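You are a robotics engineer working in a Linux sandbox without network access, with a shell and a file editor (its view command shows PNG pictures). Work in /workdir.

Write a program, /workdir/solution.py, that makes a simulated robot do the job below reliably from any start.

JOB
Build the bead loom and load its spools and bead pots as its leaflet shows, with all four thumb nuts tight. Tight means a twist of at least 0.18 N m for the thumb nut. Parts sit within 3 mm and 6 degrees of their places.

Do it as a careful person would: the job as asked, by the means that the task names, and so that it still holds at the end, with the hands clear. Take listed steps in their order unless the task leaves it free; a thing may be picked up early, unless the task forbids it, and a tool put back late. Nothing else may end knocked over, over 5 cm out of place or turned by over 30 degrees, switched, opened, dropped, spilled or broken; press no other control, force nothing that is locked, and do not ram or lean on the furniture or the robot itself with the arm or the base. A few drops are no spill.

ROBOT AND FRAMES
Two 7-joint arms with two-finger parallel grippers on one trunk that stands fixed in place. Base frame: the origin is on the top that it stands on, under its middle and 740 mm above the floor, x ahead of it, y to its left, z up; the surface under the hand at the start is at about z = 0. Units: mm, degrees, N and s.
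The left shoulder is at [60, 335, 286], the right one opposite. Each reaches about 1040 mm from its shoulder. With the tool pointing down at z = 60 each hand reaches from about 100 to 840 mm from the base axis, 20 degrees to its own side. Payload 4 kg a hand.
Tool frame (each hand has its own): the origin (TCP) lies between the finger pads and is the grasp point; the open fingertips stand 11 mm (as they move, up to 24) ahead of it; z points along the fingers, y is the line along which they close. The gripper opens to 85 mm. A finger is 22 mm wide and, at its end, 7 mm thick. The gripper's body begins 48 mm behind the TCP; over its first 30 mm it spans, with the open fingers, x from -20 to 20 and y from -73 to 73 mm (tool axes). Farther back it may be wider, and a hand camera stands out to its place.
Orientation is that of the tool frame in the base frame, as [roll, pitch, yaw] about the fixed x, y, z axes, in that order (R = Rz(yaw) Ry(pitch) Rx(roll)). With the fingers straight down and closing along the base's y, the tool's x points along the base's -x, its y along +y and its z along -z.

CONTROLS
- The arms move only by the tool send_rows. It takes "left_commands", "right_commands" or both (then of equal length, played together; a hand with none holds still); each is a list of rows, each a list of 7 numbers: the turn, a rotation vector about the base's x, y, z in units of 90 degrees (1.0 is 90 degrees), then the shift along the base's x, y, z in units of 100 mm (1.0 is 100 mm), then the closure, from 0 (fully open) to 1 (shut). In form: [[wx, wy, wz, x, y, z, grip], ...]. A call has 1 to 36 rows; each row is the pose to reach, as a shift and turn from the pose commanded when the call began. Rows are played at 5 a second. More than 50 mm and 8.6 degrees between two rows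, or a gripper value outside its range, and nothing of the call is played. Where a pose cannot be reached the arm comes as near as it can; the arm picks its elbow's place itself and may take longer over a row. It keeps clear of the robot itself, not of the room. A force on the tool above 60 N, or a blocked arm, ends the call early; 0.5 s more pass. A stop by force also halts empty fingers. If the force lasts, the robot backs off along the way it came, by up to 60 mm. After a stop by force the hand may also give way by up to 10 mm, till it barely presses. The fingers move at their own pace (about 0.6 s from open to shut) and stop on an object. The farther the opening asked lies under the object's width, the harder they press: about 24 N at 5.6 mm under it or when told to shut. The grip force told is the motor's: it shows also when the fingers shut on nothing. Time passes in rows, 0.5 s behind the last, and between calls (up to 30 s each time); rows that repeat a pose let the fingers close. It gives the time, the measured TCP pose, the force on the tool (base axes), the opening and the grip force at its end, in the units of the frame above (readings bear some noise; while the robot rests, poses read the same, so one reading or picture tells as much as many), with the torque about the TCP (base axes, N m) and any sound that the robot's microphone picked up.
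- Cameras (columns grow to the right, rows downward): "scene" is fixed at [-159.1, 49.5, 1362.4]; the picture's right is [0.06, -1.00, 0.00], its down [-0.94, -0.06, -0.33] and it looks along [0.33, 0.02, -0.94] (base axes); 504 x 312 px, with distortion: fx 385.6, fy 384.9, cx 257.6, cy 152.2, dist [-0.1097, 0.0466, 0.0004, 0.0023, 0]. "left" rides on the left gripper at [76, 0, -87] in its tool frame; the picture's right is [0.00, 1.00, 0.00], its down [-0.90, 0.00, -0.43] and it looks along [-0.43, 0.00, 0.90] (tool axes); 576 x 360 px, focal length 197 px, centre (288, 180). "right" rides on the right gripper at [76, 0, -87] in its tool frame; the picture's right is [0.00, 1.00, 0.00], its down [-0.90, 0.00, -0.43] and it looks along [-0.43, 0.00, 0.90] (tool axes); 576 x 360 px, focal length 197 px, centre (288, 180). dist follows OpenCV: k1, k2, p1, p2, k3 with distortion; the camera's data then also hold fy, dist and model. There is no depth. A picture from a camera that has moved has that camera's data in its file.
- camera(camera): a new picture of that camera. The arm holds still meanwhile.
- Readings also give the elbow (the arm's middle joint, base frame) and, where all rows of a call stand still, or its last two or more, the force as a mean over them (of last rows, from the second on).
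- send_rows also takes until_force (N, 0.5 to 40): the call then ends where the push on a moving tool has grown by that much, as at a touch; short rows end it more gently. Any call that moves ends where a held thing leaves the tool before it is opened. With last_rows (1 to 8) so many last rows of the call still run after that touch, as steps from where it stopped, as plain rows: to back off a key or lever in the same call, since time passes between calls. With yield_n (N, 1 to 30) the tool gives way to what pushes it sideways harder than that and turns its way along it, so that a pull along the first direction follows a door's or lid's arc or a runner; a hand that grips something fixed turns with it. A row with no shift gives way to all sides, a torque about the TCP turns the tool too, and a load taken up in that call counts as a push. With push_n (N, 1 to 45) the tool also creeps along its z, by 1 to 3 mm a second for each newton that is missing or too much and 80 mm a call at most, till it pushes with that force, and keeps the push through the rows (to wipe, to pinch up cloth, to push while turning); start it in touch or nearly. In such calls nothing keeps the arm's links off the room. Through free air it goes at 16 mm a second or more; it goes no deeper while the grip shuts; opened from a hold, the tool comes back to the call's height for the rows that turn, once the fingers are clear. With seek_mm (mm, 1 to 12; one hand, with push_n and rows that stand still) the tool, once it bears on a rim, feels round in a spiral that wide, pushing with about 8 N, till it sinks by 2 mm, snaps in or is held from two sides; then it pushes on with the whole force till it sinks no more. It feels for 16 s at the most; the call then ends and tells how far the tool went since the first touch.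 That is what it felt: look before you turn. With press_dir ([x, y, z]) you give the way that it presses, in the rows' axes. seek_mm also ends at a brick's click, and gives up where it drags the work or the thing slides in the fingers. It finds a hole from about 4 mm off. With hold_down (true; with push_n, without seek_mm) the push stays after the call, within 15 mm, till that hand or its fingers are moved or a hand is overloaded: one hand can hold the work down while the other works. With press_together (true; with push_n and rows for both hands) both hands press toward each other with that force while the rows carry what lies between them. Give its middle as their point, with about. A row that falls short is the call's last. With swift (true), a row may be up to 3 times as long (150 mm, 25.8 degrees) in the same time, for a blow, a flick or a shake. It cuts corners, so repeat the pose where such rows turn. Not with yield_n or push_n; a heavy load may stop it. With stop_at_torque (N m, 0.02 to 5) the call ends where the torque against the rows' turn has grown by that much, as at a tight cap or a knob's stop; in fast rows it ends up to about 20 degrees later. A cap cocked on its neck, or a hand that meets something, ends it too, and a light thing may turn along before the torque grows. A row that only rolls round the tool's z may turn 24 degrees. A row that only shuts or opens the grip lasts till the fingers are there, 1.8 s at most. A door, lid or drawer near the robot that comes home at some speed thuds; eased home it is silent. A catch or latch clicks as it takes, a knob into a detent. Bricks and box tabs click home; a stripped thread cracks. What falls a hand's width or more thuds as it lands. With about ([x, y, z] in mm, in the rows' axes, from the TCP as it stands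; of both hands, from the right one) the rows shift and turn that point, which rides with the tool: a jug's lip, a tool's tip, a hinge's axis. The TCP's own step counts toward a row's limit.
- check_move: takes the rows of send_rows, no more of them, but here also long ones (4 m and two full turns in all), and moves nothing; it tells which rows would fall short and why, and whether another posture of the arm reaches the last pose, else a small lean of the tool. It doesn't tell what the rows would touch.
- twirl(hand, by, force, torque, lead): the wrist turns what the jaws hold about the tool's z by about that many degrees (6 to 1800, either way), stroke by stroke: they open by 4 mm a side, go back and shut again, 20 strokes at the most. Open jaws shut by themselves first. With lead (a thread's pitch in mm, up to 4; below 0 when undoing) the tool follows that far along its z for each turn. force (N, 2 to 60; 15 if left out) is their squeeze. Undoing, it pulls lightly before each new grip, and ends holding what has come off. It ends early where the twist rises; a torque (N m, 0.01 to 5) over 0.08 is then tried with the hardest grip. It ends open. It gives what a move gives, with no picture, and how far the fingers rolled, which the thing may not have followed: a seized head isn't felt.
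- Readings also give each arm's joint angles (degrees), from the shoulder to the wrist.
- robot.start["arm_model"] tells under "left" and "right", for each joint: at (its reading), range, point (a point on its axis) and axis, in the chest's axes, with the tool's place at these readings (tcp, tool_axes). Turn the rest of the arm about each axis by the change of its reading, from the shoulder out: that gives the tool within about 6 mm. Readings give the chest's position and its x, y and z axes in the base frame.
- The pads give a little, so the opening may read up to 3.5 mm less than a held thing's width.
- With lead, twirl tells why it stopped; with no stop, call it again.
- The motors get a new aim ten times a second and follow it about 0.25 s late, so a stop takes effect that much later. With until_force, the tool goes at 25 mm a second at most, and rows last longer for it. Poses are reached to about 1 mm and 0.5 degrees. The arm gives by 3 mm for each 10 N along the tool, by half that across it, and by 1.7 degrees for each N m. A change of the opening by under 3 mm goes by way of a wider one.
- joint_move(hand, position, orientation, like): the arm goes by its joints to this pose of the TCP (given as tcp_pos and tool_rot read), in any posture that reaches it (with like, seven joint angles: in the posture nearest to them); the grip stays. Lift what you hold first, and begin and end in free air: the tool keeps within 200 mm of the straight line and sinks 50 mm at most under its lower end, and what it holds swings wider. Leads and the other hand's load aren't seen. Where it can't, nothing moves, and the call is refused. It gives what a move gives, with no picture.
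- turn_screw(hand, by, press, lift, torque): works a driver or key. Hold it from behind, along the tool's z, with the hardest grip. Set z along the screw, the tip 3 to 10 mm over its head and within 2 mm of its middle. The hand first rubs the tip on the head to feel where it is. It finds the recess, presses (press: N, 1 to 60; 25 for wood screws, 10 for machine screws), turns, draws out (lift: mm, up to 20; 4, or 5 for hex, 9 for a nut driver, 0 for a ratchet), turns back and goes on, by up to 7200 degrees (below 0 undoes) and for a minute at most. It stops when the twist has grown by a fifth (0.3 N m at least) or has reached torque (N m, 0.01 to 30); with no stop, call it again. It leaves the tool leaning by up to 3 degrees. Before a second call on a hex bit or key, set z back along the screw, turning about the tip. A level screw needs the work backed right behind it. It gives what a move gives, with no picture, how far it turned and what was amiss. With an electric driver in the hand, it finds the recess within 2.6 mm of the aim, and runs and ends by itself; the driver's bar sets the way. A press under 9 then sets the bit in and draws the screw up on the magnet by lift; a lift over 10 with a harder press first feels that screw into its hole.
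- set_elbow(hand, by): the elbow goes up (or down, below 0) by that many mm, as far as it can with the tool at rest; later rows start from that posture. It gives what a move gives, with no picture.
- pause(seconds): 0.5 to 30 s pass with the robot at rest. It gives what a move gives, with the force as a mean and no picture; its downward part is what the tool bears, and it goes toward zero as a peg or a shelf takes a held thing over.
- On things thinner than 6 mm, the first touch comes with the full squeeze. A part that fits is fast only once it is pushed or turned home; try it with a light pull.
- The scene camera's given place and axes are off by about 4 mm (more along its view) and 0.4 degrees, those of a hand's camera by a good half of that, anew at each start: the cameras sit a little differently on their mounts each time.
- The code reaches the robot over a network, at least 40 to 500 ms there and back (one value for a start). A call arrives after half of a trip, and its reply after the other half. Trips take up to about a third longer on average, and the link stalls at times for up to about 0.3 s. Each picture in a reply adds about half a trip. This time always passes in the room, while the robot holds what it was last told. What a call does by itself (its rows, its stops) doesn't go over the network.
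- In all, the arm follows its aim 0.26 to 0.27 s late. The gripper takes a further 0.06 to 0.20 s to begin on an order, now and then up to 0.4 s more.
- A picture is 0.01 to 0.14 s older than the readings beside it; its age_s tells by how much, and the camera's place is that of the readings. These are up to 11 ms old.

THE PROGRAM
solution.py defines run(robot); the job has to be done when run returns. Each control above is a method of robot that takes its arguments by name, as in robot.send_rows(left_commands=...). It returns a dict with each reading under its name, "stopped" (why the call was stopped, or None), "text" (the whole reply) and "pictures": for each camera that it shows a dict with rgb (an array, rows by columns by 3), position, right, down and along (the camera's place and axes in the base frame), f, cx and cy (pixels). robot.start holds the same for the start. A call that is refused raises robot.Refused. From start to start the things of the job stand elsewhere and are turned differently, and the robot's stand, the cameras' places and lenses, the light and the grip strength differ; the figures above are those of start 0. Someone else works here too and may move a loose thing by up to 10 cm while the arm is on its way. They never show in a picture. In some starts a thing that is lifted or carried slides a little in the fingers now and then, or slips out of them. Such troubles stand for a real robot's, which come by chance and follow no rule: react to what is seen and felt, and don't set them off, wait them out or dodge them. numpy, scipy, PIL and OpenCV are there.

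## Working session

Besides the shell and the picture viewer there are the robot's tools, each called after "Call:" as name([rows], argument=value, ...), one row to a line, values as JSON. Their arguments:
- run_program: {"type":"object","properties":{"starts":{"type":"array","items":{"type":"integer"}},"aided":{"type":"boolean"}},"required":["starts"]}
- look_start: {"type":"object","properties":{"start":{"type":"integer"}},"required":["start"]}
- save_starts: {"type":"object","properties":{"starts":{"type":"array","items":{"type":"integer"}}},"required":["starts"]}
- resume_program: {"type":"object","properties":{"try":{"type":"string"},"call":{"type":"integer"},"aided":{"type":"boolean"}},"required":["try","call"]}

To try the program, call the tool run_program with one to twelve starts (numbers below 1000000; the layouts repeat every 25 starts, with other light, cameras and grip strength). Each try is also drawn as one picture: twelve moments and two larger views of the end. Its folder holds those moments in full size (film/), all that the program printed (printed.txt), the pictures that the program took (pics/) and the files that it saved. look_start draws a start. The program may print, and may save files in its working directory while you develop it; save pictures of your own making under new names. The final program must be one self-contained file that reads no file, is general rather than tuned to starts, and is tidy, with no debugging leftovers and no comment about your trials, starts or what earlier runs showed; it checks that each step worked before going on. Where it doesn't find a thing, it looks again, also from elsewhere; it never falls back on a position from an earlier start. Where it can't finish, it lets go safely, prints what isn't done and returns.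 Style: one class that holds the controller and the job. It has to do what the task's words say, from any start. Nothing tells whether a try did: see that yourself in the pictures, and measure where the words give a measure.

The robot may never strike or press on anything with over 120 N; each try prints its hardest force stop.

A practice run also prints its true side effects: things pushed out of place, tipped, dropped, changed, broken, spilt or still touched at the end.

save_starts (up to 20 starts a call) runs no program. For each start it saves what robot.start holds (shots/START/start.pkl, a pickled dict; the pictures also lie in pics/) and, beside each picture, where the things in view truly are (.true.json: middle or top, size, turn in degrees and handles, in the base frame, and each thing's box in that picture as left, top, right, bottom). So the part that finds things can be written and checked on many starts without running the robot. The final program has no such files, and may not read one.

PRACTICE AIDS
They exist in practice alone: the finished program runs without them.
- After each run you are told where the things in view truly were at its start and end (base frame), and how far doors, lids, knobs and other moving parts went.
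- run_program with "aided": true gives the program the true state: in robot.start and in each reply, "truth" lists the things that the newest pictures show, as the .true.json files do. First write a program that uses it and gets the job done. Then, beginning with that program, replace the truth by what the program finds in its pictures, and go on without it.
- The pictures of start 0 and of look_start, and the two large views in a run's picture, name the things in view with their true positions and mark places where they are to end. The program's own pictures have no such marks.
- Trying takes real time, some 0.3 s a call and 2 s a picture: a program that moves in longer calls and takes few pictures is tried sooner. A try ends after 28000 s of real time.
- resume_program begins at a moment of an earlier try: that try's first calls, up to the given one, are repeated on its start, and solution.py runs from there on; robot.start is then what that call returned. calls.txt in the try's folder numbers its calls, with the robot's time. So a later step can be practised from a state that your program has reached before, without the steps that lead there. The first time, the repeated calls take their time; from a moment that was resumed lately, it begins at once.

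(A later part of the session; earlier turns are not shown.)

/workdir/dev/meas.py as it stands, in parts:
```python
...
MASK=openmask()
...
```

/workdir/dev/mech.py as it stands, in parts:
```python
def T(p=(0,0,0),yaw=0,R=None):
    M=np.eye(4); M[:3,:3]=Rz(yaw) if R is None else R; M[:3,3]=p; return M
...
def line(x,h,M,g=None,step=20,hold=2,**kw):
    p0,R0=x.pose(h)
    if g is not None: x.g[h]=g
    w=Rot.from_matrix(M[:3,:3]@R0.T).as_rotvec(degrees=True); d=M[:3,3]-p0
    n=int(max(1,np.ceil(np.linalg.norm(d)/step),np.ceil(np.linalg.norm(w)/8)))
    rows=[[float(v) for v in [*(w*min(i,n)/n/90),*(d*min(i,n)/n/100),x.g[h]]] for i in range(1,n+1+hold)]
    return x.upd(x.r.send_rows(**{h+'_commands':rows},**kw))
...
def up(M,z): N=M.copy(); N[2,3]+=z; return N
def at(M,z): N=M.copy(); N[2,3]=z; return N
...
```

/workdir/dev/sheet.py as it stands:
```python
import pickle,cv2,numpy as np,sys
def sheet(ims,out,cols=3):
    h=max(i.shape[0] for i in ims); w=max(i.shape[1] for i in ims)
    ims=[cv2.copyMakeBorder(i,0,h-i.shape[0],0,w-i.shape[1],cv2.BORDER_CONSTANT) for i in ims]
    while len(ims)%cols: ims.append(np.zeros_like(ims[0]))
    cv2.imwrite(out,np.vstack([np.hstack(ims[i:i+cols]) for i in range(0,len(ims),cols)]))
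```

View /workdir/v/a.png

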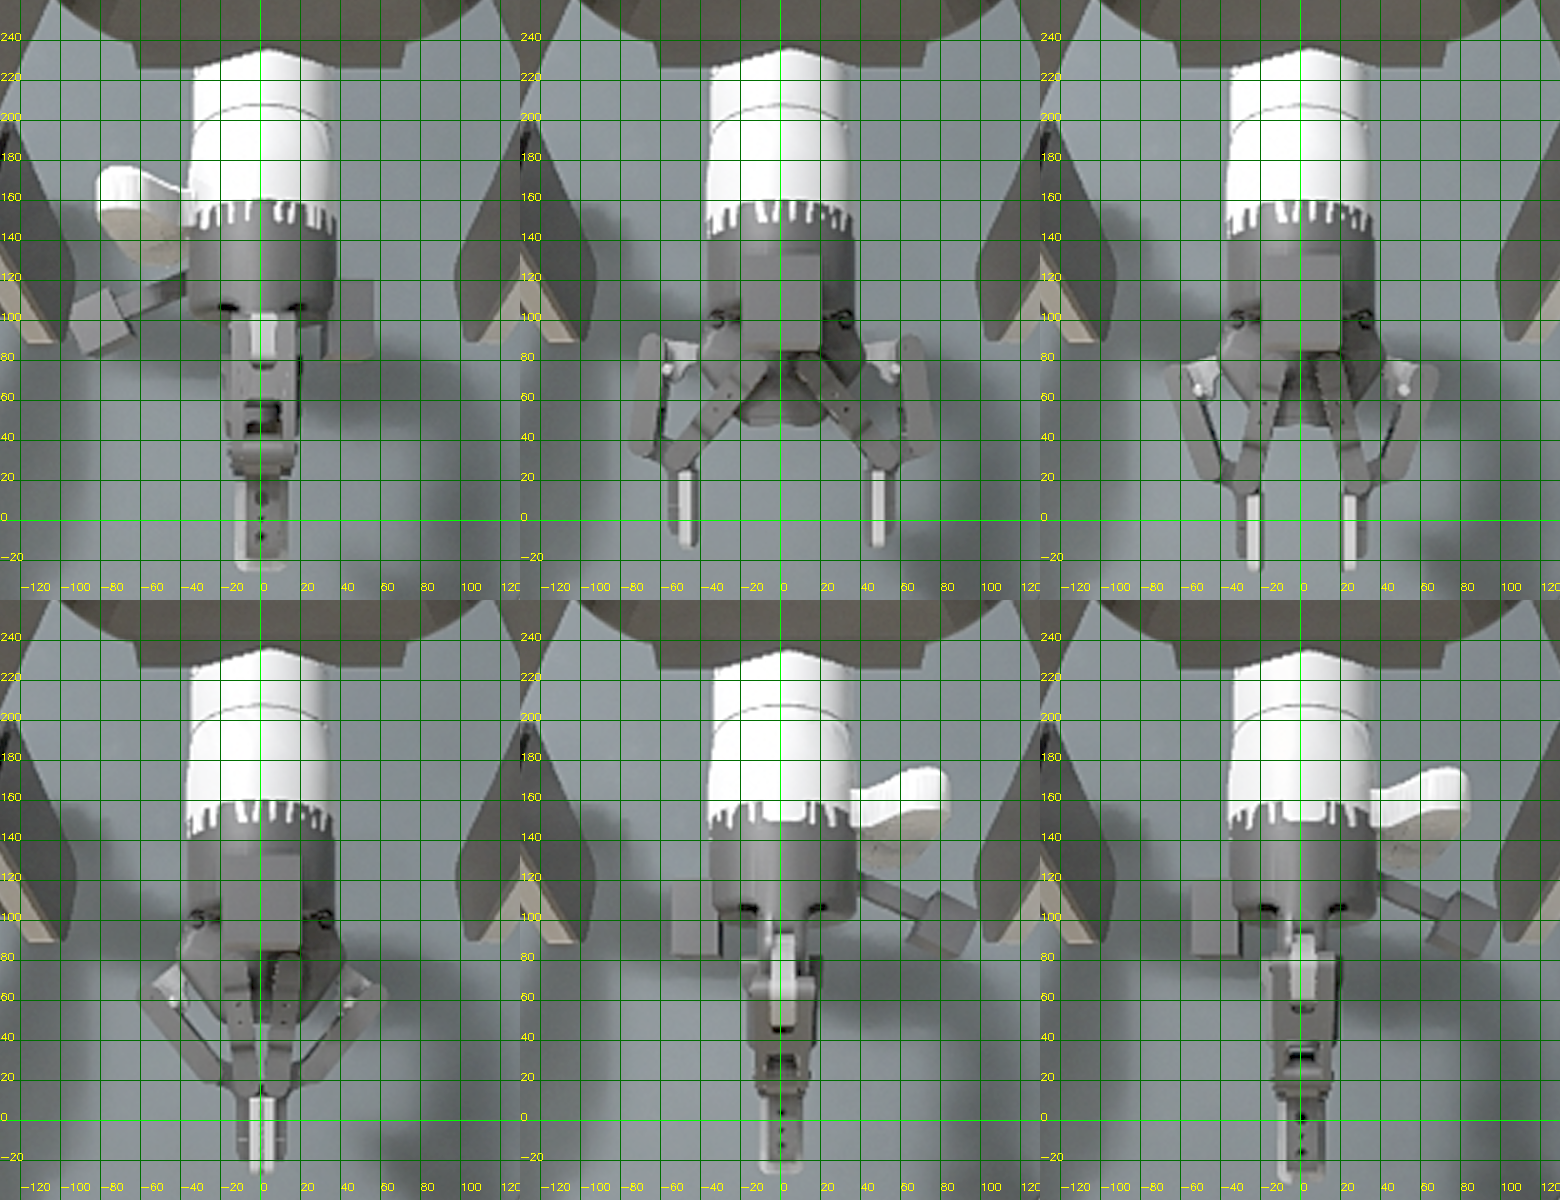

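```bash
cd /workdir/dev; python3 - <<'EOF'
import pickle,cv2,numpy as np,json
from scipy.spatial.transform import Rotation as Rot
from sheet import sheet
np.set_printoptions(precision=3,suppress=True,linewidth=170)
L=pickle.load(open('../runs/005_start1/log.pkl','rb'))
for h in ('left','right'):
    A=[];b=[];N=[]
    for e in L:
        if e['cam']!=h: continue
        R=Rot.from_euler('xyz',e['last'][h+'_tool_rot'],degrees=True).as_matrix()
        p=e['pic']; A.append(np.c_[R[:,:2],np.eye(3)]); b.append(p['position']-e['last'][h+'_tcp_pos']-R@[0,0,-87]); N.append(R.T@np.array([p['right'],p['down'],p['along']]).T)
    x,*_=np.linalg.lstsq(np.vstack(A),np.concatenate(b),rcond=None); print(h,x,(np.vstack(A)@x-np.concatenate(b)).std()); print(np.mean(N,0).round(5).tolist())
ims=[]
for s in range(28):
    d=pickle.load(open(f'../shots/{s}/start.pkl','rb')); out=[]
    for h in ('left','right'):
        p=d['pictures'][h]; R=Rot.from_euler('xyz',d[h+'_tool_rot'],degrees=True).as_matrix()
        out.append(R.T@(p['position']-d[h+'_tcp_pos']))
    print(s,*out,d['pictures']['left']['f'])
EOF
```

```text
left [75.663 -0.036  0.656 -0.745  0.085] 0.15770312606279077
[[0.00093, -0.90277, -0.43014], [1.00001, 0.00082, 0.00046], [-6e-05, -0.43013, 0.90277]]
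right [75.668 -0.005 -0.04   0.084 -0.258] 0.15674194684469953
[[0.0009, -0.90269, -0.43028], [1.0, 0.00081, 0.00037], [3e-05, -0.43028, 0.90269]]
0 [ 76.2   0.7 -87.2] [ 76.   -0.1 -87.1] 196.6
1 [ 74.8  -0.8 -87.3] [ 75.9   0.1 -86.6] 196.6
2 [ 76.6  -0.9 -87.1] [ 75.7   0.2 -86.9] 196.6
3 [ 74.8   0.5 -87.1] [ 75.9   0.  -86.7] 196.6
4 [ 76.8  -0.3 -86.9] [ 75.4   0.  -86.7] 196.6
5 [ 76.5  -0.7 -87.2] [ 75.6   0.2 -86.7] 196.6
6 [ 76.8  -0.6 -87.2] [ 75.3  -0.3 -86.8] 196.6
7 [ 74.6  -0.9 -87.2] [ 75.7  -0.1 -86.6] 196.6
8 [ 74.5   0.3 -87.2] [ 75.9  -0.2 -86.7] 196.6
9 [ 77.2   0.1 -87. ] [ 75.5   0.1 -86.4] 196.6
10 [ 76.6   0.7 -87.1] [ 75.551  -0.398 -86.47 ] 196.6
11 [ 76.6  -0.8 -87.1] [ 75.5  -0.1 -86.3] 196.6
12 [ 77.   -1.  -87.1] [ 75.9   0.  -86.8] 196.6
13 [ 75.7   1.5 -87.1] [ 75.7  -0.5 -86.6] 196.6
14 [ 76.    1.  -87.1] [ 75.6  -0.1 -86.4] 196.6
15 [ 76.2   1.1 -87.1] [ 75.4  -0.3 -86.9] 196.6
16 [ 75.   1. -87.] [ 75.5  -0.2 -86.7] 196.6
17 [ 75.4  -0.7 -87.2] [ 75.6   0.1 -86.7] 196.6
18 [ 77.1   0.7 -87.2] [ 75.6  -0.1 -86.6] 196.6
19 [ 76.6  -0.8 -87.2] [ 75.3     0.031 -86.8  ] 196.6
20 [ 74.6   1.  -87.3] [ 75.749   0.019 -86.732] 196.6
21 [ 74.7   0.3 -87.1] [ 75.9  -0.1 -86.7] 196.6
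22 [ 74.5  -0.3 -87. ] [ 75.8   0.2 -86.5] 196.6
23 [ 76.9  -0.7 -86.9] [ 75.5  -0.2 -86.7] 196.6
24 [ 76.6  -1.1 -87.2] [ 75.4   0.3 -86.5] 196.6
25 [ 76.2   0.9 -87. ] [ 75.848  -0.233 -86.733] 196.6
26 [ 75.302  -1.169 -87.2  ] [ 75.9   0.1 -86.7] 196.6
27 [ 76.8   0.4 -87.2] [ 75.4  -0.1 -86.6] 196.6
```

```bash
cd /workdir/dev; python3 - <<'EOF'
import pickle,cv2,numpy as np,json
from sheet import sheet
from meas import MASK
ims=[]
for s in range(25):
    d=pickle.load(open(f'../shots/{s}/start.pkl','rb'))
    b=[t for c in ('scene','left','right') for t in json.load(open(f'../shots/{s}/pics/000_{c}.true.json'))['things'] if t['name']=='loom base'][0]['centre']
    y0=round((b[1]-5)/50)*50+5
    X,Y=np.meshgrid(np.arange(700,-120,-2.5),np.arange(y0+430,y0-430,-2.5),indexing='ij')
    acc=np.zeros(X.shape+(3,),'u1')
    for h in ('right','left'):
        p=d['pictures'][h]; P=np.stack([X,Y,0*X],-1)-p['position']; z=P@p['along']
        u=(196.6*(P@p['right'])/z+287.5).astype('f4'); v=(196.6*(P@p['down'])/z+179.5).astype('f4')
        im=cv2.remap(np.ascontiguousarray(p['rgb'][:,:,::-1]),u,v,cv2.INTER_LINEAR); m=(cv2.remap(MASK,u,v,cv2.INTER_NEAREST)>0)&(z>0)
        acc[m]=im[m]
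    acc=(255*(acc/255.)**0.7).astype('u1')
    cv2.line(acc,(int((430-335)/2.5),0),(int((430-335)/2.5),400),(0,0,255),1); cv2.line(acc,(0,int((700-503)/2.5)),(400,int((700-503)/2.5)),(0,0,255),1)
    cv2.putText(acc,f'{s} {y0}',(5,15),0,0.5,(255,255,255),1); ims.append(acc)
sheet(ims,'../v/a.png',5)
EOF
```

```text
(no output)
```

View /workdir/v/a.png

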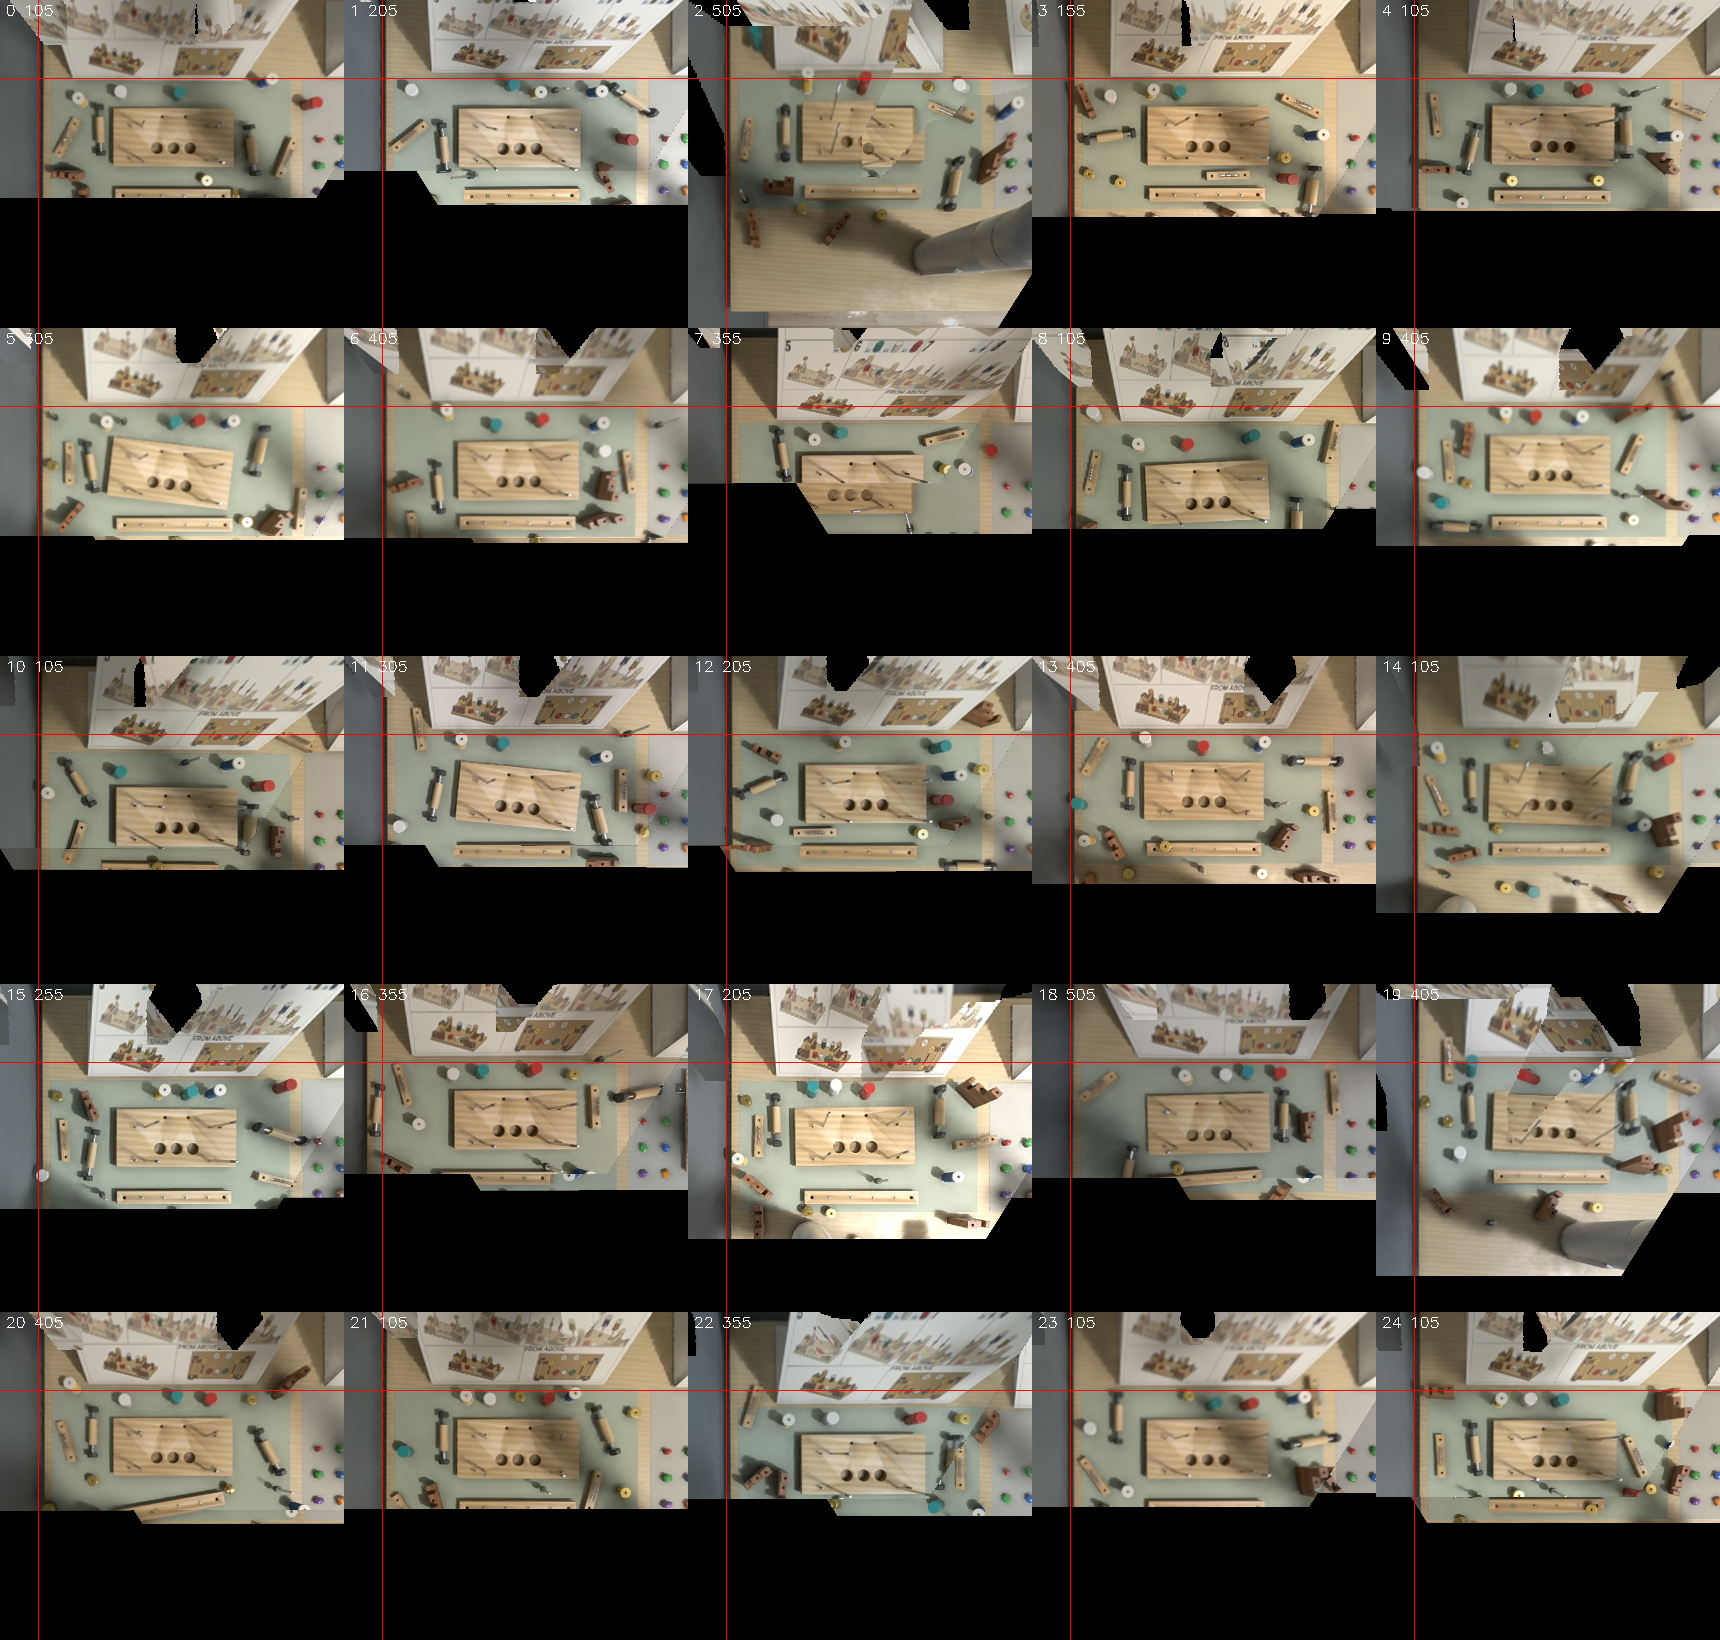

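```bash
cd /workdir/dev; python3 - <<'EOF'
import pickle,cv2,numpy as np,json
from sheet import sheet
from meas import MASK
L=pickle.load(open('../runs/005_start1/log.pkl','rb'))
L2=pickle.load(open('../runs/013_start1/log.pkl','rb'))
def rect(p,z0,X,Y):
    P=np.stack([X,Y,0*X+z0],-1)-p['position']; z=P@p['along']
    u=(196.6*(P@p['right'])/z+287.5).astype('f4'); v=(196.6*(P@p['down'])/z+179.5).astype('f4')
    im=cv2.remap(np.ascontiguousarray(p['rgb'][:,:,::-1]),u,v,cv2.INTER_LINEAR); m=(cv2.remap(MASK,u,v,cv2.INTER_NEAREST)>0)&(z>0)
    return im,m
X,Y=np.meshgrid(np.arange(800,-200,-0.8),np.arange(600,-700,-0.8),indexing='ij')
st=[];
for e in [L[i] for i in (0,2,3,4,5,22,24,25,28,33,36,37,43,45,46,48,50,53,55)]+[L2[0],L2[5],L2[6]]:
    im,m=rect(e['pic'],0,X,Y); a=im.astype('f2'); a[~m]=np.nan; st.append(a[::1,::1])
med=np.zeros(X.shape+(3,),'u1')
import warnings; warnings.simplefilter('ignore')
for i in range(0,len(X),100): med[i:i+100]=np.nan_to_num(np.nanmedian(np.stack([s[i:i+100] for s in st]).astype('f4'),0))
med=(255*(med/255.)**0.8).astype('u1')
for x in range(-200,801,100): cv2.line(med,(0,int((800-x)/.8)),(2000,int((800-x)/.8)),(0,0,255),1); cv2.putText(med,str(x),(0,int((800-x)/.8)),0,0.5,(255,255,255))
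for y in range(-700,601,100): cv2.line(med,(int((600-y)/.8),0),(int((600-y)/.8),2000),(0,0,255),1); cv2.putText(med,str(y),(int((600-y)/.8),15),0,0.5,(255,255,255))
cv2.imwrite('../v/a.png',med)
EOF
```

```text
(no output)
```

View /workdir/v/a.png

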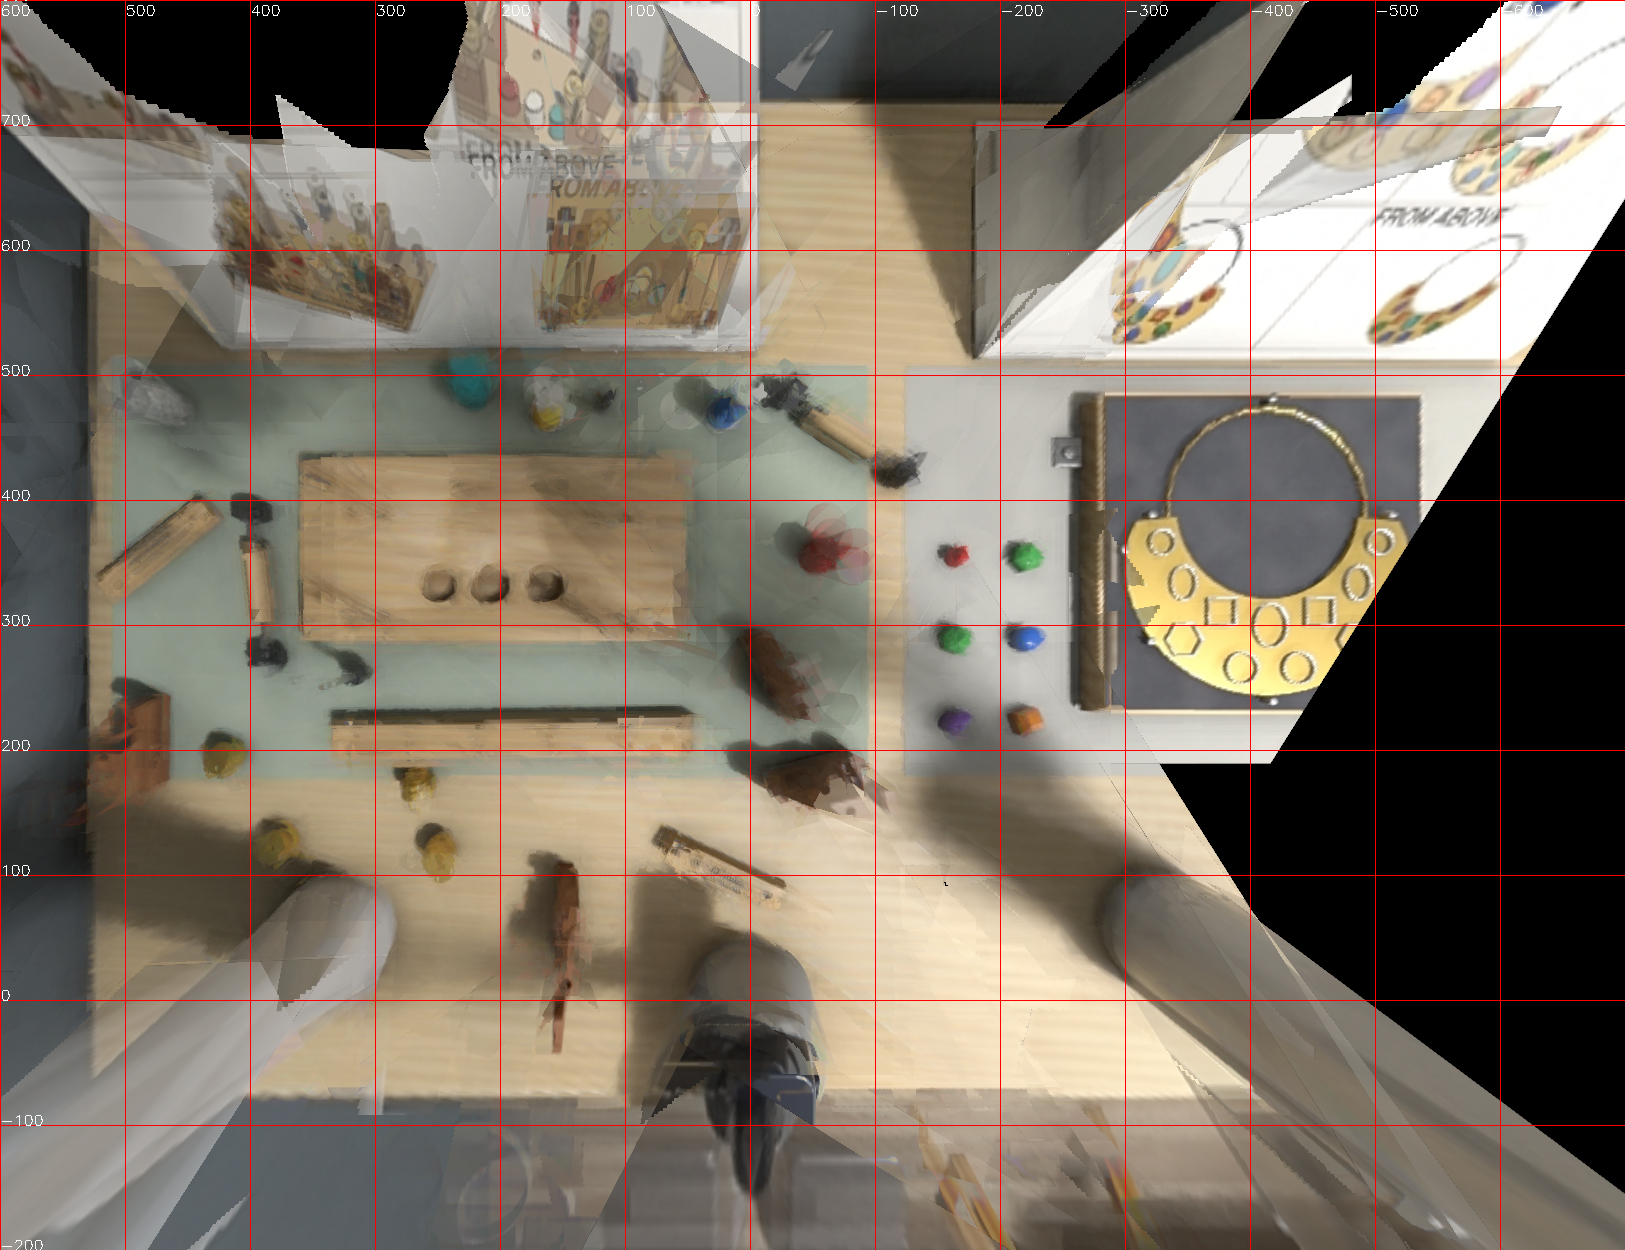

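```bash
mkdir -p /workdir/src; cd /workdir/src; cat > a_geom.py <<'EOF'
"""Builds the bead loom and loads its bead pots and spools as its leaflet shows.

Units are mm, degrees and N. A pose is a 4 x 4 matrix in the robot's base frame.
"""
from types import SimpleNamespace

import cv2
import numpy as np
from scipy import ndimage
from scipy.spatial.transform import Rotation

# ---------------------------------------------------------------- geometry


def pose(shift=(0, 0, 0), turn=(0, 0, 0)):
    """The pose with this position and this rotation vector."""
    m = np.eye(4)
    m[:3, :3] = Rotation.from_rotvec(turn, degrees=True).as_matrix()
    m[:3, 3] = shift
    return m


def spin(yaw):
    return pose(turn=(0, 0, yaw))


def pitch(angle):
    return pose(turn=(0, angle, 0))


def raised(m, height):
    """A pose, or each of many, moved straight up."""
    m = m.copy()
    m[..., 2, 3] += height
    return m


def inverse(m):
    return np.linalg.inv(m)


def carry(m, points):
    """Points taken out of the frame m (or out of each of many)."""
    return np.asarray(points, float) @ np.swapaxes(m[..., :3, :3], -1, -2) + m[..., None, :3, 3]


def turn_between(a, b):
    """The rotation vector, in base axes, that turns the pose a into b."""
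    return Rotation.from_matrix(b[..., :3, :3] @ np.swapaxes(a[..., :3, :3], -1, -2)).as_rotvec(degrees=True)


def norm(v):
    return np.linalg.norm(v, axis=-1)


def grid(*axes):
    return np.stack(np.meshgrid(*axes, indexing='ij'), -1).reshape(-1, len(axes)).astype(float)


def span(low, high, step):
    """Evenly spread values from low to high, at most step apart."""
    return np.linspace(low, high, int(np.ceil((high - low) / step)) + 1)


def box(low, high, stuff):
    low, high = np.array(low, float), np.array(high, float)
    return SimpleNamespace(round=False, centre=(low + high) / 2, half=(high - low) / 2, stuff=stuff)


def rod(radius, z0, z1, stuff, x=0, y=0):
    """A cylinder along z."""
    return SimpleNamespace(round=True, centre=np.array([x, y, (z0 + z1) / 2]),
                           half=np.array([radius, radius, (z1 - z0) / 2]), stuff=stuff)


def inside(solids, points):
    found = np.zeros(len(points), bool)
    for s in solids:
        d = np.abs(points - s.centre)
        if s.round:
            found |= (norm(d[:, :2]) < s.half[0]) & (d[:, 2] < s.half[2])
        else:
            found |= (d < s.half).all(1)
    return found


def ray_entry(s, eye, rays, shrink=0.0):
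    """Where each ray eye + t * ray enters the solid, as t; infinite where it misses."""
    origin, half = eye - s.centre, s.half - shrink
    rays = np.where(np.abs(rays) < 1e-9, 1e-9, rays)
    a, b = (-half - origin) / rays, (half - origin) / rays
    near, far = np.minimum(a, b), np.maximum(a, b)
    if s.round:
        square = (rays[:, :2] ** 2).sum(1)
        middle = -(rays[:, :2] @ origin[:2]) / square
        chord = np.sqrt(np.maximum(middle ** 2 - (origin[:2] @ origin[:2] - half[0] ** 2) / square, 0))
        enter, leave = np.maximum(middle - chord, near[:, 2]), np.minimum(middle + chord, far[:, 2])
    else:
        enter, leave = near.max(1), far.min(1)
    return np.where((enter < leave) & (enter > 0), enter, np.inf)


def skin(s, step):
    """Points all over a solid's surface."""
    z = span(-s.half[2], s.half[2], step)
    if not s.round:
        points = grid(span(-s.half[0], s.half[0], step), span(-s.half[1], s.half[1], step), z)
        return s.centre + points[(np.abs(points) > s.half - 1e-6).any(1)]
    rings = [(s.half[0], h) for h in z] + [(r, h) for r in span(0, s.half[0], step)[:-1] for h in z[[0, -1]]]
    return s.centre + np.vstack([circle(r, max(int(2 * np.pi * r / step), 8))[0] + (0, 0, h) for r, h in rings])


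def circle(radius, count):
    """Points round the z axis, with their tangents and outward directions."""
    angle = (np.arange(count) + 0.5) * 2 * np.pi / count
    out = np.c_[np.cos(angle), np.sin(angle), np.zeros(count)]
    return radius * out, np.cross((0, 0, 1), out), out


def sharp_edges(solids, step):
    """Points on the outer edges of a body made of solids, with their tangents."""
    found = []
    for s in solids:
        if s.round:
            points, along, out = circle(s.half[0], max(int(2 * np.pi * s.half[0] / step), 8))
            found += [(s.centre + points + (0, 0, z), along, out, np.cross(out, along))
                      for z in (-s.half[2], s.half[2])]
            continue
        for axis in range(3):
            along, u, v = np.roll(np.eye(3), -axis, 0)
            count = max(int(2 * s.half[axis] / step), 2)
            line = s.centre + np.outer((np.arange(count) + 0.5) / count * 2 - 1, along * s.half)
            found += [(line + (i * u + j * v) * s.half, *np.tile([[along], [u], [v]], (1, count, 1)))
                      for i in (-1, 1) for j in (-1, 1)]
    points, along, u, v = (np.vstack(column) for column in zip(*found))
    filled = sum(inside(solids, points + 0.3 * (i * u + j * v)).astype(int) for i in (-1, 1) for j in (-1, 1))
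    return points[filled % 2 == 1], along[filled % 2 == 1]


EOF
cat > b_parts.py <<'EOF'
# ---------------------------------------------------------------- the kit


def shape(solids, holes=(), grips=(), rests=((0, 0, 0),), flips=(), step=3.0, round_about_z=False):
    """The model of a part.

    holes: (x, y, z, radius) of each hole's mouth.
    grips: (point, closing axis, width, how far the fingertips go past the point).
    rests: the turns in which it can lie; the first ones are the handiest.
    flips: the poses, other than turns about z of a round part, in which it looks the same.
    """
    points, along = sharp_edges([s for s in solids if s.stuff != 'coil'], step)
    for x, y, z, radius in holes:
        rim, tangent, _ = circle(radius, max(int(2 * np.pi * radius / step), 10))
        points, along = np.vstack([points, rim + (x, y, z)]), np.vstack([along, tangent])
    cloud = np.vstack([skin(s, 1.4 * step) for s in solids])
    middle = (cloud.min(0) + cloud.max(0)) / 2
    lying = []
    for turn in rests:
        m = pose(turn=turn) @ pose(-middle)
        lying.append(raised(m, -carry(m, cloud)[:, 2].min()))
    return SimpleNamespace(solids=solids, holes=holes, grips=grips, edge_points=points, edge_along=along,
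                           cloud=cloud, middle=middle, radius=norm(cloud - middle).max(), step=step,
                           rests=lying, flips=[np.eye(4), *flips], round=round_about_z)


def pot(colour):
    return shape([rod(13, 0, 25, colour + ' beads'), rod(14, 25, 31, colour)],
                 grips=[((0, 0, 26), Y, 28, 12), ((0, 0, 15.5), Z, 31, 6)],
                 rests=[(0, 0, 0), (0, 88, 0), (0, 180, 0)], round_about_z=True)


def spool(colour):
    return shape([rod(13.5, 0, 2, 'white'), rod(12, 2, 34, colour), rod(13.5, 34, 36, 'white')],
                 holes=[(0, 0, 0, 3.5), (0, 0, 36, 3.5)],
                 grips=[((0, 0, 32), Y, 26.5, 16), ((0, 0, 18), Z, 36, 6)],
                 rests=[(0, 0, 0), (0, 90, 0)], flips=[pose((0, 0, 36), (0, 180, 0))], round_about_z=True)


X, Y, Z = np.eye(3)
STUDS = [(u, v) for u in (78, -78) for v in (26, -54)]
SHAPES = {
    'base': shape([box((-145, -70, 0), (145, 70, 18), 'wood')]
                  + [rod(3, 18, 94, 'steel', u, v) for u, v in STUDS]
                  + [rod(3, 18, 30, 'wood', u / 78 * 102, v) for u, v in STUDS],
                  holes=[(u, -26, 18, 14.5) for u in (-40, 0, 40)] + [(u, 50, 18, 4.1) for u in (-28, 28)], step=4.5),
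    'rack': shape([box((-135, -16, 0), (135, 16, 14), 'wood')]
                  + [rod(2.5, 14, 24, 'steel', u, 0) for u in (-66, -22, 22, 66)],
                  holes=[(u, 0, 14, 4.5) for u in (-118, 118)], step=4.5),
    'cheek': shape([box((-35.5, -8, 0), (-13.5, 8, 52), 'walnut'), box((-13.5, -8, 0), (15, 8, 35), 'walnut'),
                    box((15, -8, 0), (24, 8, 23), 'walnut'), box((24, -8, 0), (35.5, 8, 35), 'walnut')],
                   holes=[(-24.5, 0, 52, 3.45), (-0.5, 0, 35, 3.45)],
                   grips=[((-24.5, 0, 36), Y, 16, 16), ((-4, 0, 24), Y, 16, 12), ((0, 0, 24), X, 71, 6)],
                   rests=[(0, 0, 0), (90, 0, 0), (-90, 0, 0), (0, -90, 0)]),
    'roller': shape([rod(10, -30.5, 30.5, 'wood'), rod(4, -52, 52, 'steel'),
                     rod(12.3, 52, 62.5, 'black'), rod(12.3, -62.5, -52, 'black')],
                    grips=[((0, 0, z), Y, 20, 6) for z in (0, -16, 16)],
                    rests=[(0, 90, 0)], flips=[pitch(180)], round_about_z=True),
    'comb': shape([box((-10, -52, 0), (10, 52, 12), 'wood'), box((-3.5, -26, 12), (3.5, 26, 19), 'coil')],
                  holes=[(0, y, z, 3.5) for y in (-40, 40) for z in (0, 12)],
                  grips=[((0, y, 6), X, 20, 3.5) for y in (0, -18, 18)] + [((0, 0, 9.5), Z, 19, 6)],
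                  rests=[(0, 0, 0), (0, 90, 0), (0, 133, 0)], flips=[spin(180)]),
    'nut': shape([rod(9, 0, 6, 'brass'), rod(12.9, 6, 16, 'brass')], holes=[(0, 0, 0, 3), (0, 0, 16, 3)],
                 grips=[((0, 0, 11), Y, 25.7, 4.5), ((0, 0, 8), Z, 16, 6)],
                 rests=[(0, 0, 0), (0, 57, 0), (0, 90, 0), (0, 180, 0)], step=2.5, round_about_z=True),
    'pin': shape([rod(3.4, 0, 13, 'steel'), rod(8, 13, 23, 'black'), rod(3, 23, 62, 'steel')],
                 grips=[((0, 0, 44), Y, 6, 13)], rests=[(0, 0, 0), (0, 97, 0), (0, 70, 0)], step=2.0,
                 round_about_z=True),
    'red pot': pot('red'), 'white pot': pot('white'), 'teal pot': pot('teal'),
    'blue spool': spool('blue'), 'yellow spool': spool('yellow'),
}

# The leaflet's steps: the part, its seat on the loom's base, and how far it slides down into it.
STEPS = [
    [('cheek', pose((u / 78 * 102.5, v, 18), (0, 0, 0 if u > 0 else 180)), 76) for u, v in STUDS],
    [('roller', pose((u, -14, 45), (90, 0, 0)), 12) for u in (122, -122)],
    [('comb', pose((u, -14, 70)), 24) for u in (78, -78)],
    [('nut', pose((u, v, 82)), 12) for u, v in STUDS],
    [(name, pose((u, -26, 6)), 12) for name, u in (('red pot', -40), ('white pot', 0), ('teal pot', 40))],
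    [('pin', pose((u, 50, 5)), 13) for u in (-28, 28)],
    [(name, pose((u, 50, 28)), 39) for name, u in (('blue spool', -28), ('yellow spool', 28))],
]
THREAD = 6.4    # a nut slides down its stud to this height above its seat; the rest takes turning

# The room, from the far left corner of the green mat.
MAT = (330, 605)
WALLS = (230, 38)
LEAFLETS = [(10, -518, -88), (3, -1118, -688)]      # foot x, right y, left y
LEAFLET_TOP = (213, 233)                            # behind and above its foot

EOF
cat > c_arm.py <<'EOF'
# ---------------------------------------------------------------- the robot's body

DOWN = pitch(180)
MOUNT = np.array([[0, -0.9027, -0.4303, 75.67], [1, 0, 0, 0], [0, -0.4303, 0.9027, -87], [0, 0, 0, 1]])
WRIST = 310             # from the TCP back to the wrist's middle
TRAVEL = 140            # the hand's lowest point crosses the table at this height
PARKED = (0, -25, 0, 60, 0, 60)


def fingertip(gap):
    """How far the fingertips stand ahead of the TCP."""
    return np.sqrt(57.5 ** 2 - (gap / 2 - 5.7) ** 2) - 33


def hand_boxes(shut, wide):
    """The hand as boxes (low corner, high corner) in the tool's frame, for y >= 0, as its gap goes
    from shut to wide: first the fingers and the palm, then what is mounted on the wrist."""
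    y, out, tip, back = shut / 2, wide / 2, fingertip(shut), fingertip(wide)
    return np.array([[(-11.5, y, back - 38), (11.5, out + 7.5, tip)],
                     [(-11, y, back - 40), (11, out + 13.5, tip - 6)],
                     [(-17, y, back - 52), (17, out + 34, tip - 35)],
                     [(-20, 4 + shut / 5, -95), (20, 63 + 0.16 * wide, tip - 50)],
                     [(-20, 0, -100), (20, 40, -48)],
                     [(-59, 0, -125), (-28, 23, -78)],
                     [(36, 0, -123), (100, 25, -77)],
                     [(30, 0, -183), (88, 49, -140)]])


def corners(boxes):
    """The corners of hand boxes and of their mirror images."""
    picks = grid((0, 1), (0, 1), (0, 1))
    points = (boxes[:, :1] + picks * (boxes[:, 1:] - boxes[:, :1])).reshape(-1, 3)
    return np.vstack([points, points * (1, -1, 1)])


def box_distance(boxes, points):
    """Signed distance of points in the tool's frame from the nearest hand box."""
    x, y, z = (points[..., k].astype(np.float32) for k in range(3))
    y = np.abs(y)
    least = np.full(x.shape, np.inf, np.float32)
    for low, high in boxes.astype(np.float32):
        dx, dz = np.maximum(low[0] - x, x - high[0]), np.maximum(low[2] - z, z - high[2])
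        dy = np.maximum(low[1] - y, y - high[1]) if low[1] > 0 else y - high[1]
        outer = np.sqrt(np.maximum(dx, 0) ** 2 + np.maximum(dy, 0) ** 2 + np.maximum(dz, 0) ** 2)
        least = np.minimum(least, outer + np.minimum(np.maximum(np.maximum(dx, dy), dz), 0))
    return least


def balls(points, radius):
    """Rows of x, y, z and radius."""
    points = np.asarray(points, float)
    return np.concatenate([points, np.full(points.shape[:-1] + (1,), float(radius))], -1)


def forward(arm, joints):
    """For rows of joint angles: the tool's poses, and each joint's point and axis."""
    joints = np.atleast_2d(joints)
    turn, shift = np.tile(np.eye(3), (len(joints), 1, 1)), np.tile(arm.chest, (len(joints), 1))
    points, axes = [], []
    for j, (axis, point) in enumerate(zip(arm.axis, arm.point)):
        cross = np.cross(np.eye(3), axis)
        angle = np.radians(joints[:, j] - arm.at[j])[:, None, None]
        points.append(turn @ point + shift)
        axes.append(turn @ axis)
        turn = turn @ (np.eye(3) + np.sin(angle) * cross + (1 - np.cos(angle)) * cross @ cross)
        shift = points[-1] - turn @ point
    tools = np.tile(np.eye(4), (len(joints), 1, 1))
    tools[:, :3, :3], tools[:, :3, 3] = turn @ arm.tool_axes.T, turn @ arm.tcp + shift
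    return tools, np.stack(points, 1), np.stack(axes, 1)


def solve_joints(arm, tools, swivel=0.0, near=None):
    """Elbow-up joint angles for the tool poses, with the third joint at swivel or as in near;
    and whether each pose is reached inside the joints' ranges."""
    if near is None:
        wrist = tools[:, :3, 3] - WRIST * tools[:, :3, 2] - arm.chest - arm.point[0]
        joints = np.tile([0.0, 30, swivel, 100, 0, 60, 0], (len(tools), 1))
        joints[:, 0] = np.degrees(np.arctan2(wrist[:, 1], wrist[:, 0])) * np.sign(arm.axis[0, 2])
        now, _, axes = forward(arm, joints)
        across = np.cross(now[:, :3, 0], tools[:, :3, 0]) + np.cross(now[:, :3, 1], tools[:, :3, 1])
        aligned = (now[:, :3, :2] * tools[:, :3, :2]).sum((1, 2))
        joints[:, 6] = np.degrees(np.arctan2((across * axes[:, 6]).sum(1), aligned))
    else:
        joints = np.array(np.broadcast_to(near, (len(tools), 7)), float)
    free = [0, 1, 3, 4, 5, 6]
    low, high = arm.range[:, 0] + 2, arm.range[:, 1] - 2
    for _ in range(16):
        now, points, axes = forward(arm, joints)
        miss = np.c_[tools[:, :3, 3] - now[:, :3, 3], 300 * np.radians(turn_between(now, tools))]
        moves = np.concatenate([np.cross(axes, now[:, None, :3, 3] - points), 300 * axes], 2)[:, free]
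        change = np.degrees(np.linalg.solve(moves @ moves.transpose(0, 2, 1) + 25 * np.eye(6), moves @ miss[..., None]))
        joints[:, free] += change[..., 0] / np.maximum(np.abs(change).max(1) / 25, 1)
        joints[:, :6] = np.clip(joints[:, :6], low[:6], high[:6])
    if near is None:
        joints[:, 6] = (joints[:, 6] + 180) % 360 - 180
    return joints, (norm(miss) < 0.5) & (joints[:, 6] > low[6] + 6) & (joints[:, 6] < high[6] - 6)


def arm_balls(arm, joints):
    """Balls that cover the arm from its shoulder to the gripper's body, for rows of joint angles."""
    tools, points, _ = forward(arm, joints)
    flange = tools[:, :3, 3] - 130 * tools[:, :3, 2]
    links = [(points[:, 1], points[:, 3], 54, 9), (points[:, 3], points[:, 5], 48, 7), (points[:, 5], flange, 42, 7)]
    return np.concatenate([balls(np.linspace(a, b, count + 1, axis=1)[:, 1:], radius)
                           for a, b, radius, count in links], 1)


def stand_balls(arms):
    """Balls that cover the arms' columns and the mast between them."""
    found = [balls(grid([0], [0], range(0, 1000, 25)), 20), balls(grid([0], [0], (10, 40)), 52),
             balls(grid(range(-90, 31, 20), (-12, 12), (85, 110)), 28)]
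    for arm in arms:
        x, y, _ = arm.chest + arm.point[0]
        found.append(balls(grid([x], [y], range(0, 310, 25)), 52))
    return np.vstack(found)


EOF
python3 - <<'EOF'
exec(open('a_geom.py').read()+open('b_parts.py').read()+open('c_arm.py').read())
import pickle,time
for k,s in SHAPES.items(): print(k,len(s.edge_points),len(s.cloud),s.radius.round())
d=pickle.load(open('../shots/1/start.pkl','rb'))
for h in ('left','right'):
    m=d['arm_model'][h]; arm=SimpleNamespace(chest=np.array(d['chest position']),**{k:np.array(m[k],float) for k in ('at','range','point','axis','tcp','tool_axes')})
    arm.axis/=norm(arm.axis)[:,None]
    rng=np.random.default_rng(0)
    q=np.c_[rng.uniform(-90,90,1000),rng.uniform(0,60,1000),np.zeros(1000),rng.uniform(40,140,1000),rng.uniform(-50,50,1000),rng.uniform(20,100,1000),rng.uniform(-160,160,1000)]
    T,_,_=forward(arm,q); k=T[:,2,2]<-0.4; T=T[k];q=q[k]
    t=time.time(); J,ok=solve_joints(arm,T); print(h,len(T),ok.mean(),(np.abs(J-q).max(1)<1).mean(),time.time()-t)
    print(forward(arm,[[*PARKED,0]])[0].round(2))
EOF
```

```text
base 604 3256 168.0
rack 364 972 136.0
cheek 242 828 45.0
roller 156 754 64.0
comb 216 546 54.0
nut 128 280 15.0
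pin 88 371 31.0
red pot 112 353 21.0
white pot 112 353 21.0
teal pot 112 353 21.0
blue spool 182 451 22.0
yellow spool 182 451 22.0
left 859 1.0 1.0 0.08549785614013672
[[[ 9.0000e-02 -0.0000e+00  1.0000e+00  3.7080e+02]
  [ 0.0000e+00 -1.0000e+00 -0.0000e+00  3.2841e+02]
  [ 1.0000e+00  0.0000e+00 -9.0000e-02  8.9767e+02]
  [ 0.0000e+00  0.0000e+00  0.0000e+00  1.0000e+00]]]
right 859 1.0 1.0 0.058074235916137695
[[[ 9.0000e-02 -0.0000e+00  1.0000e+00  3.7081e+02]
  [ 0.0000e+00 -1.0000e+00 -0.0000e+00 -3.2869e+02]
  [ 1.0000e+00  0.0000e+00 -9.0000e-02  8.9759e+02]
  [ 0.0000e+00  0.0000e+00  0.0000e+00  1.0000e+00]]]
```

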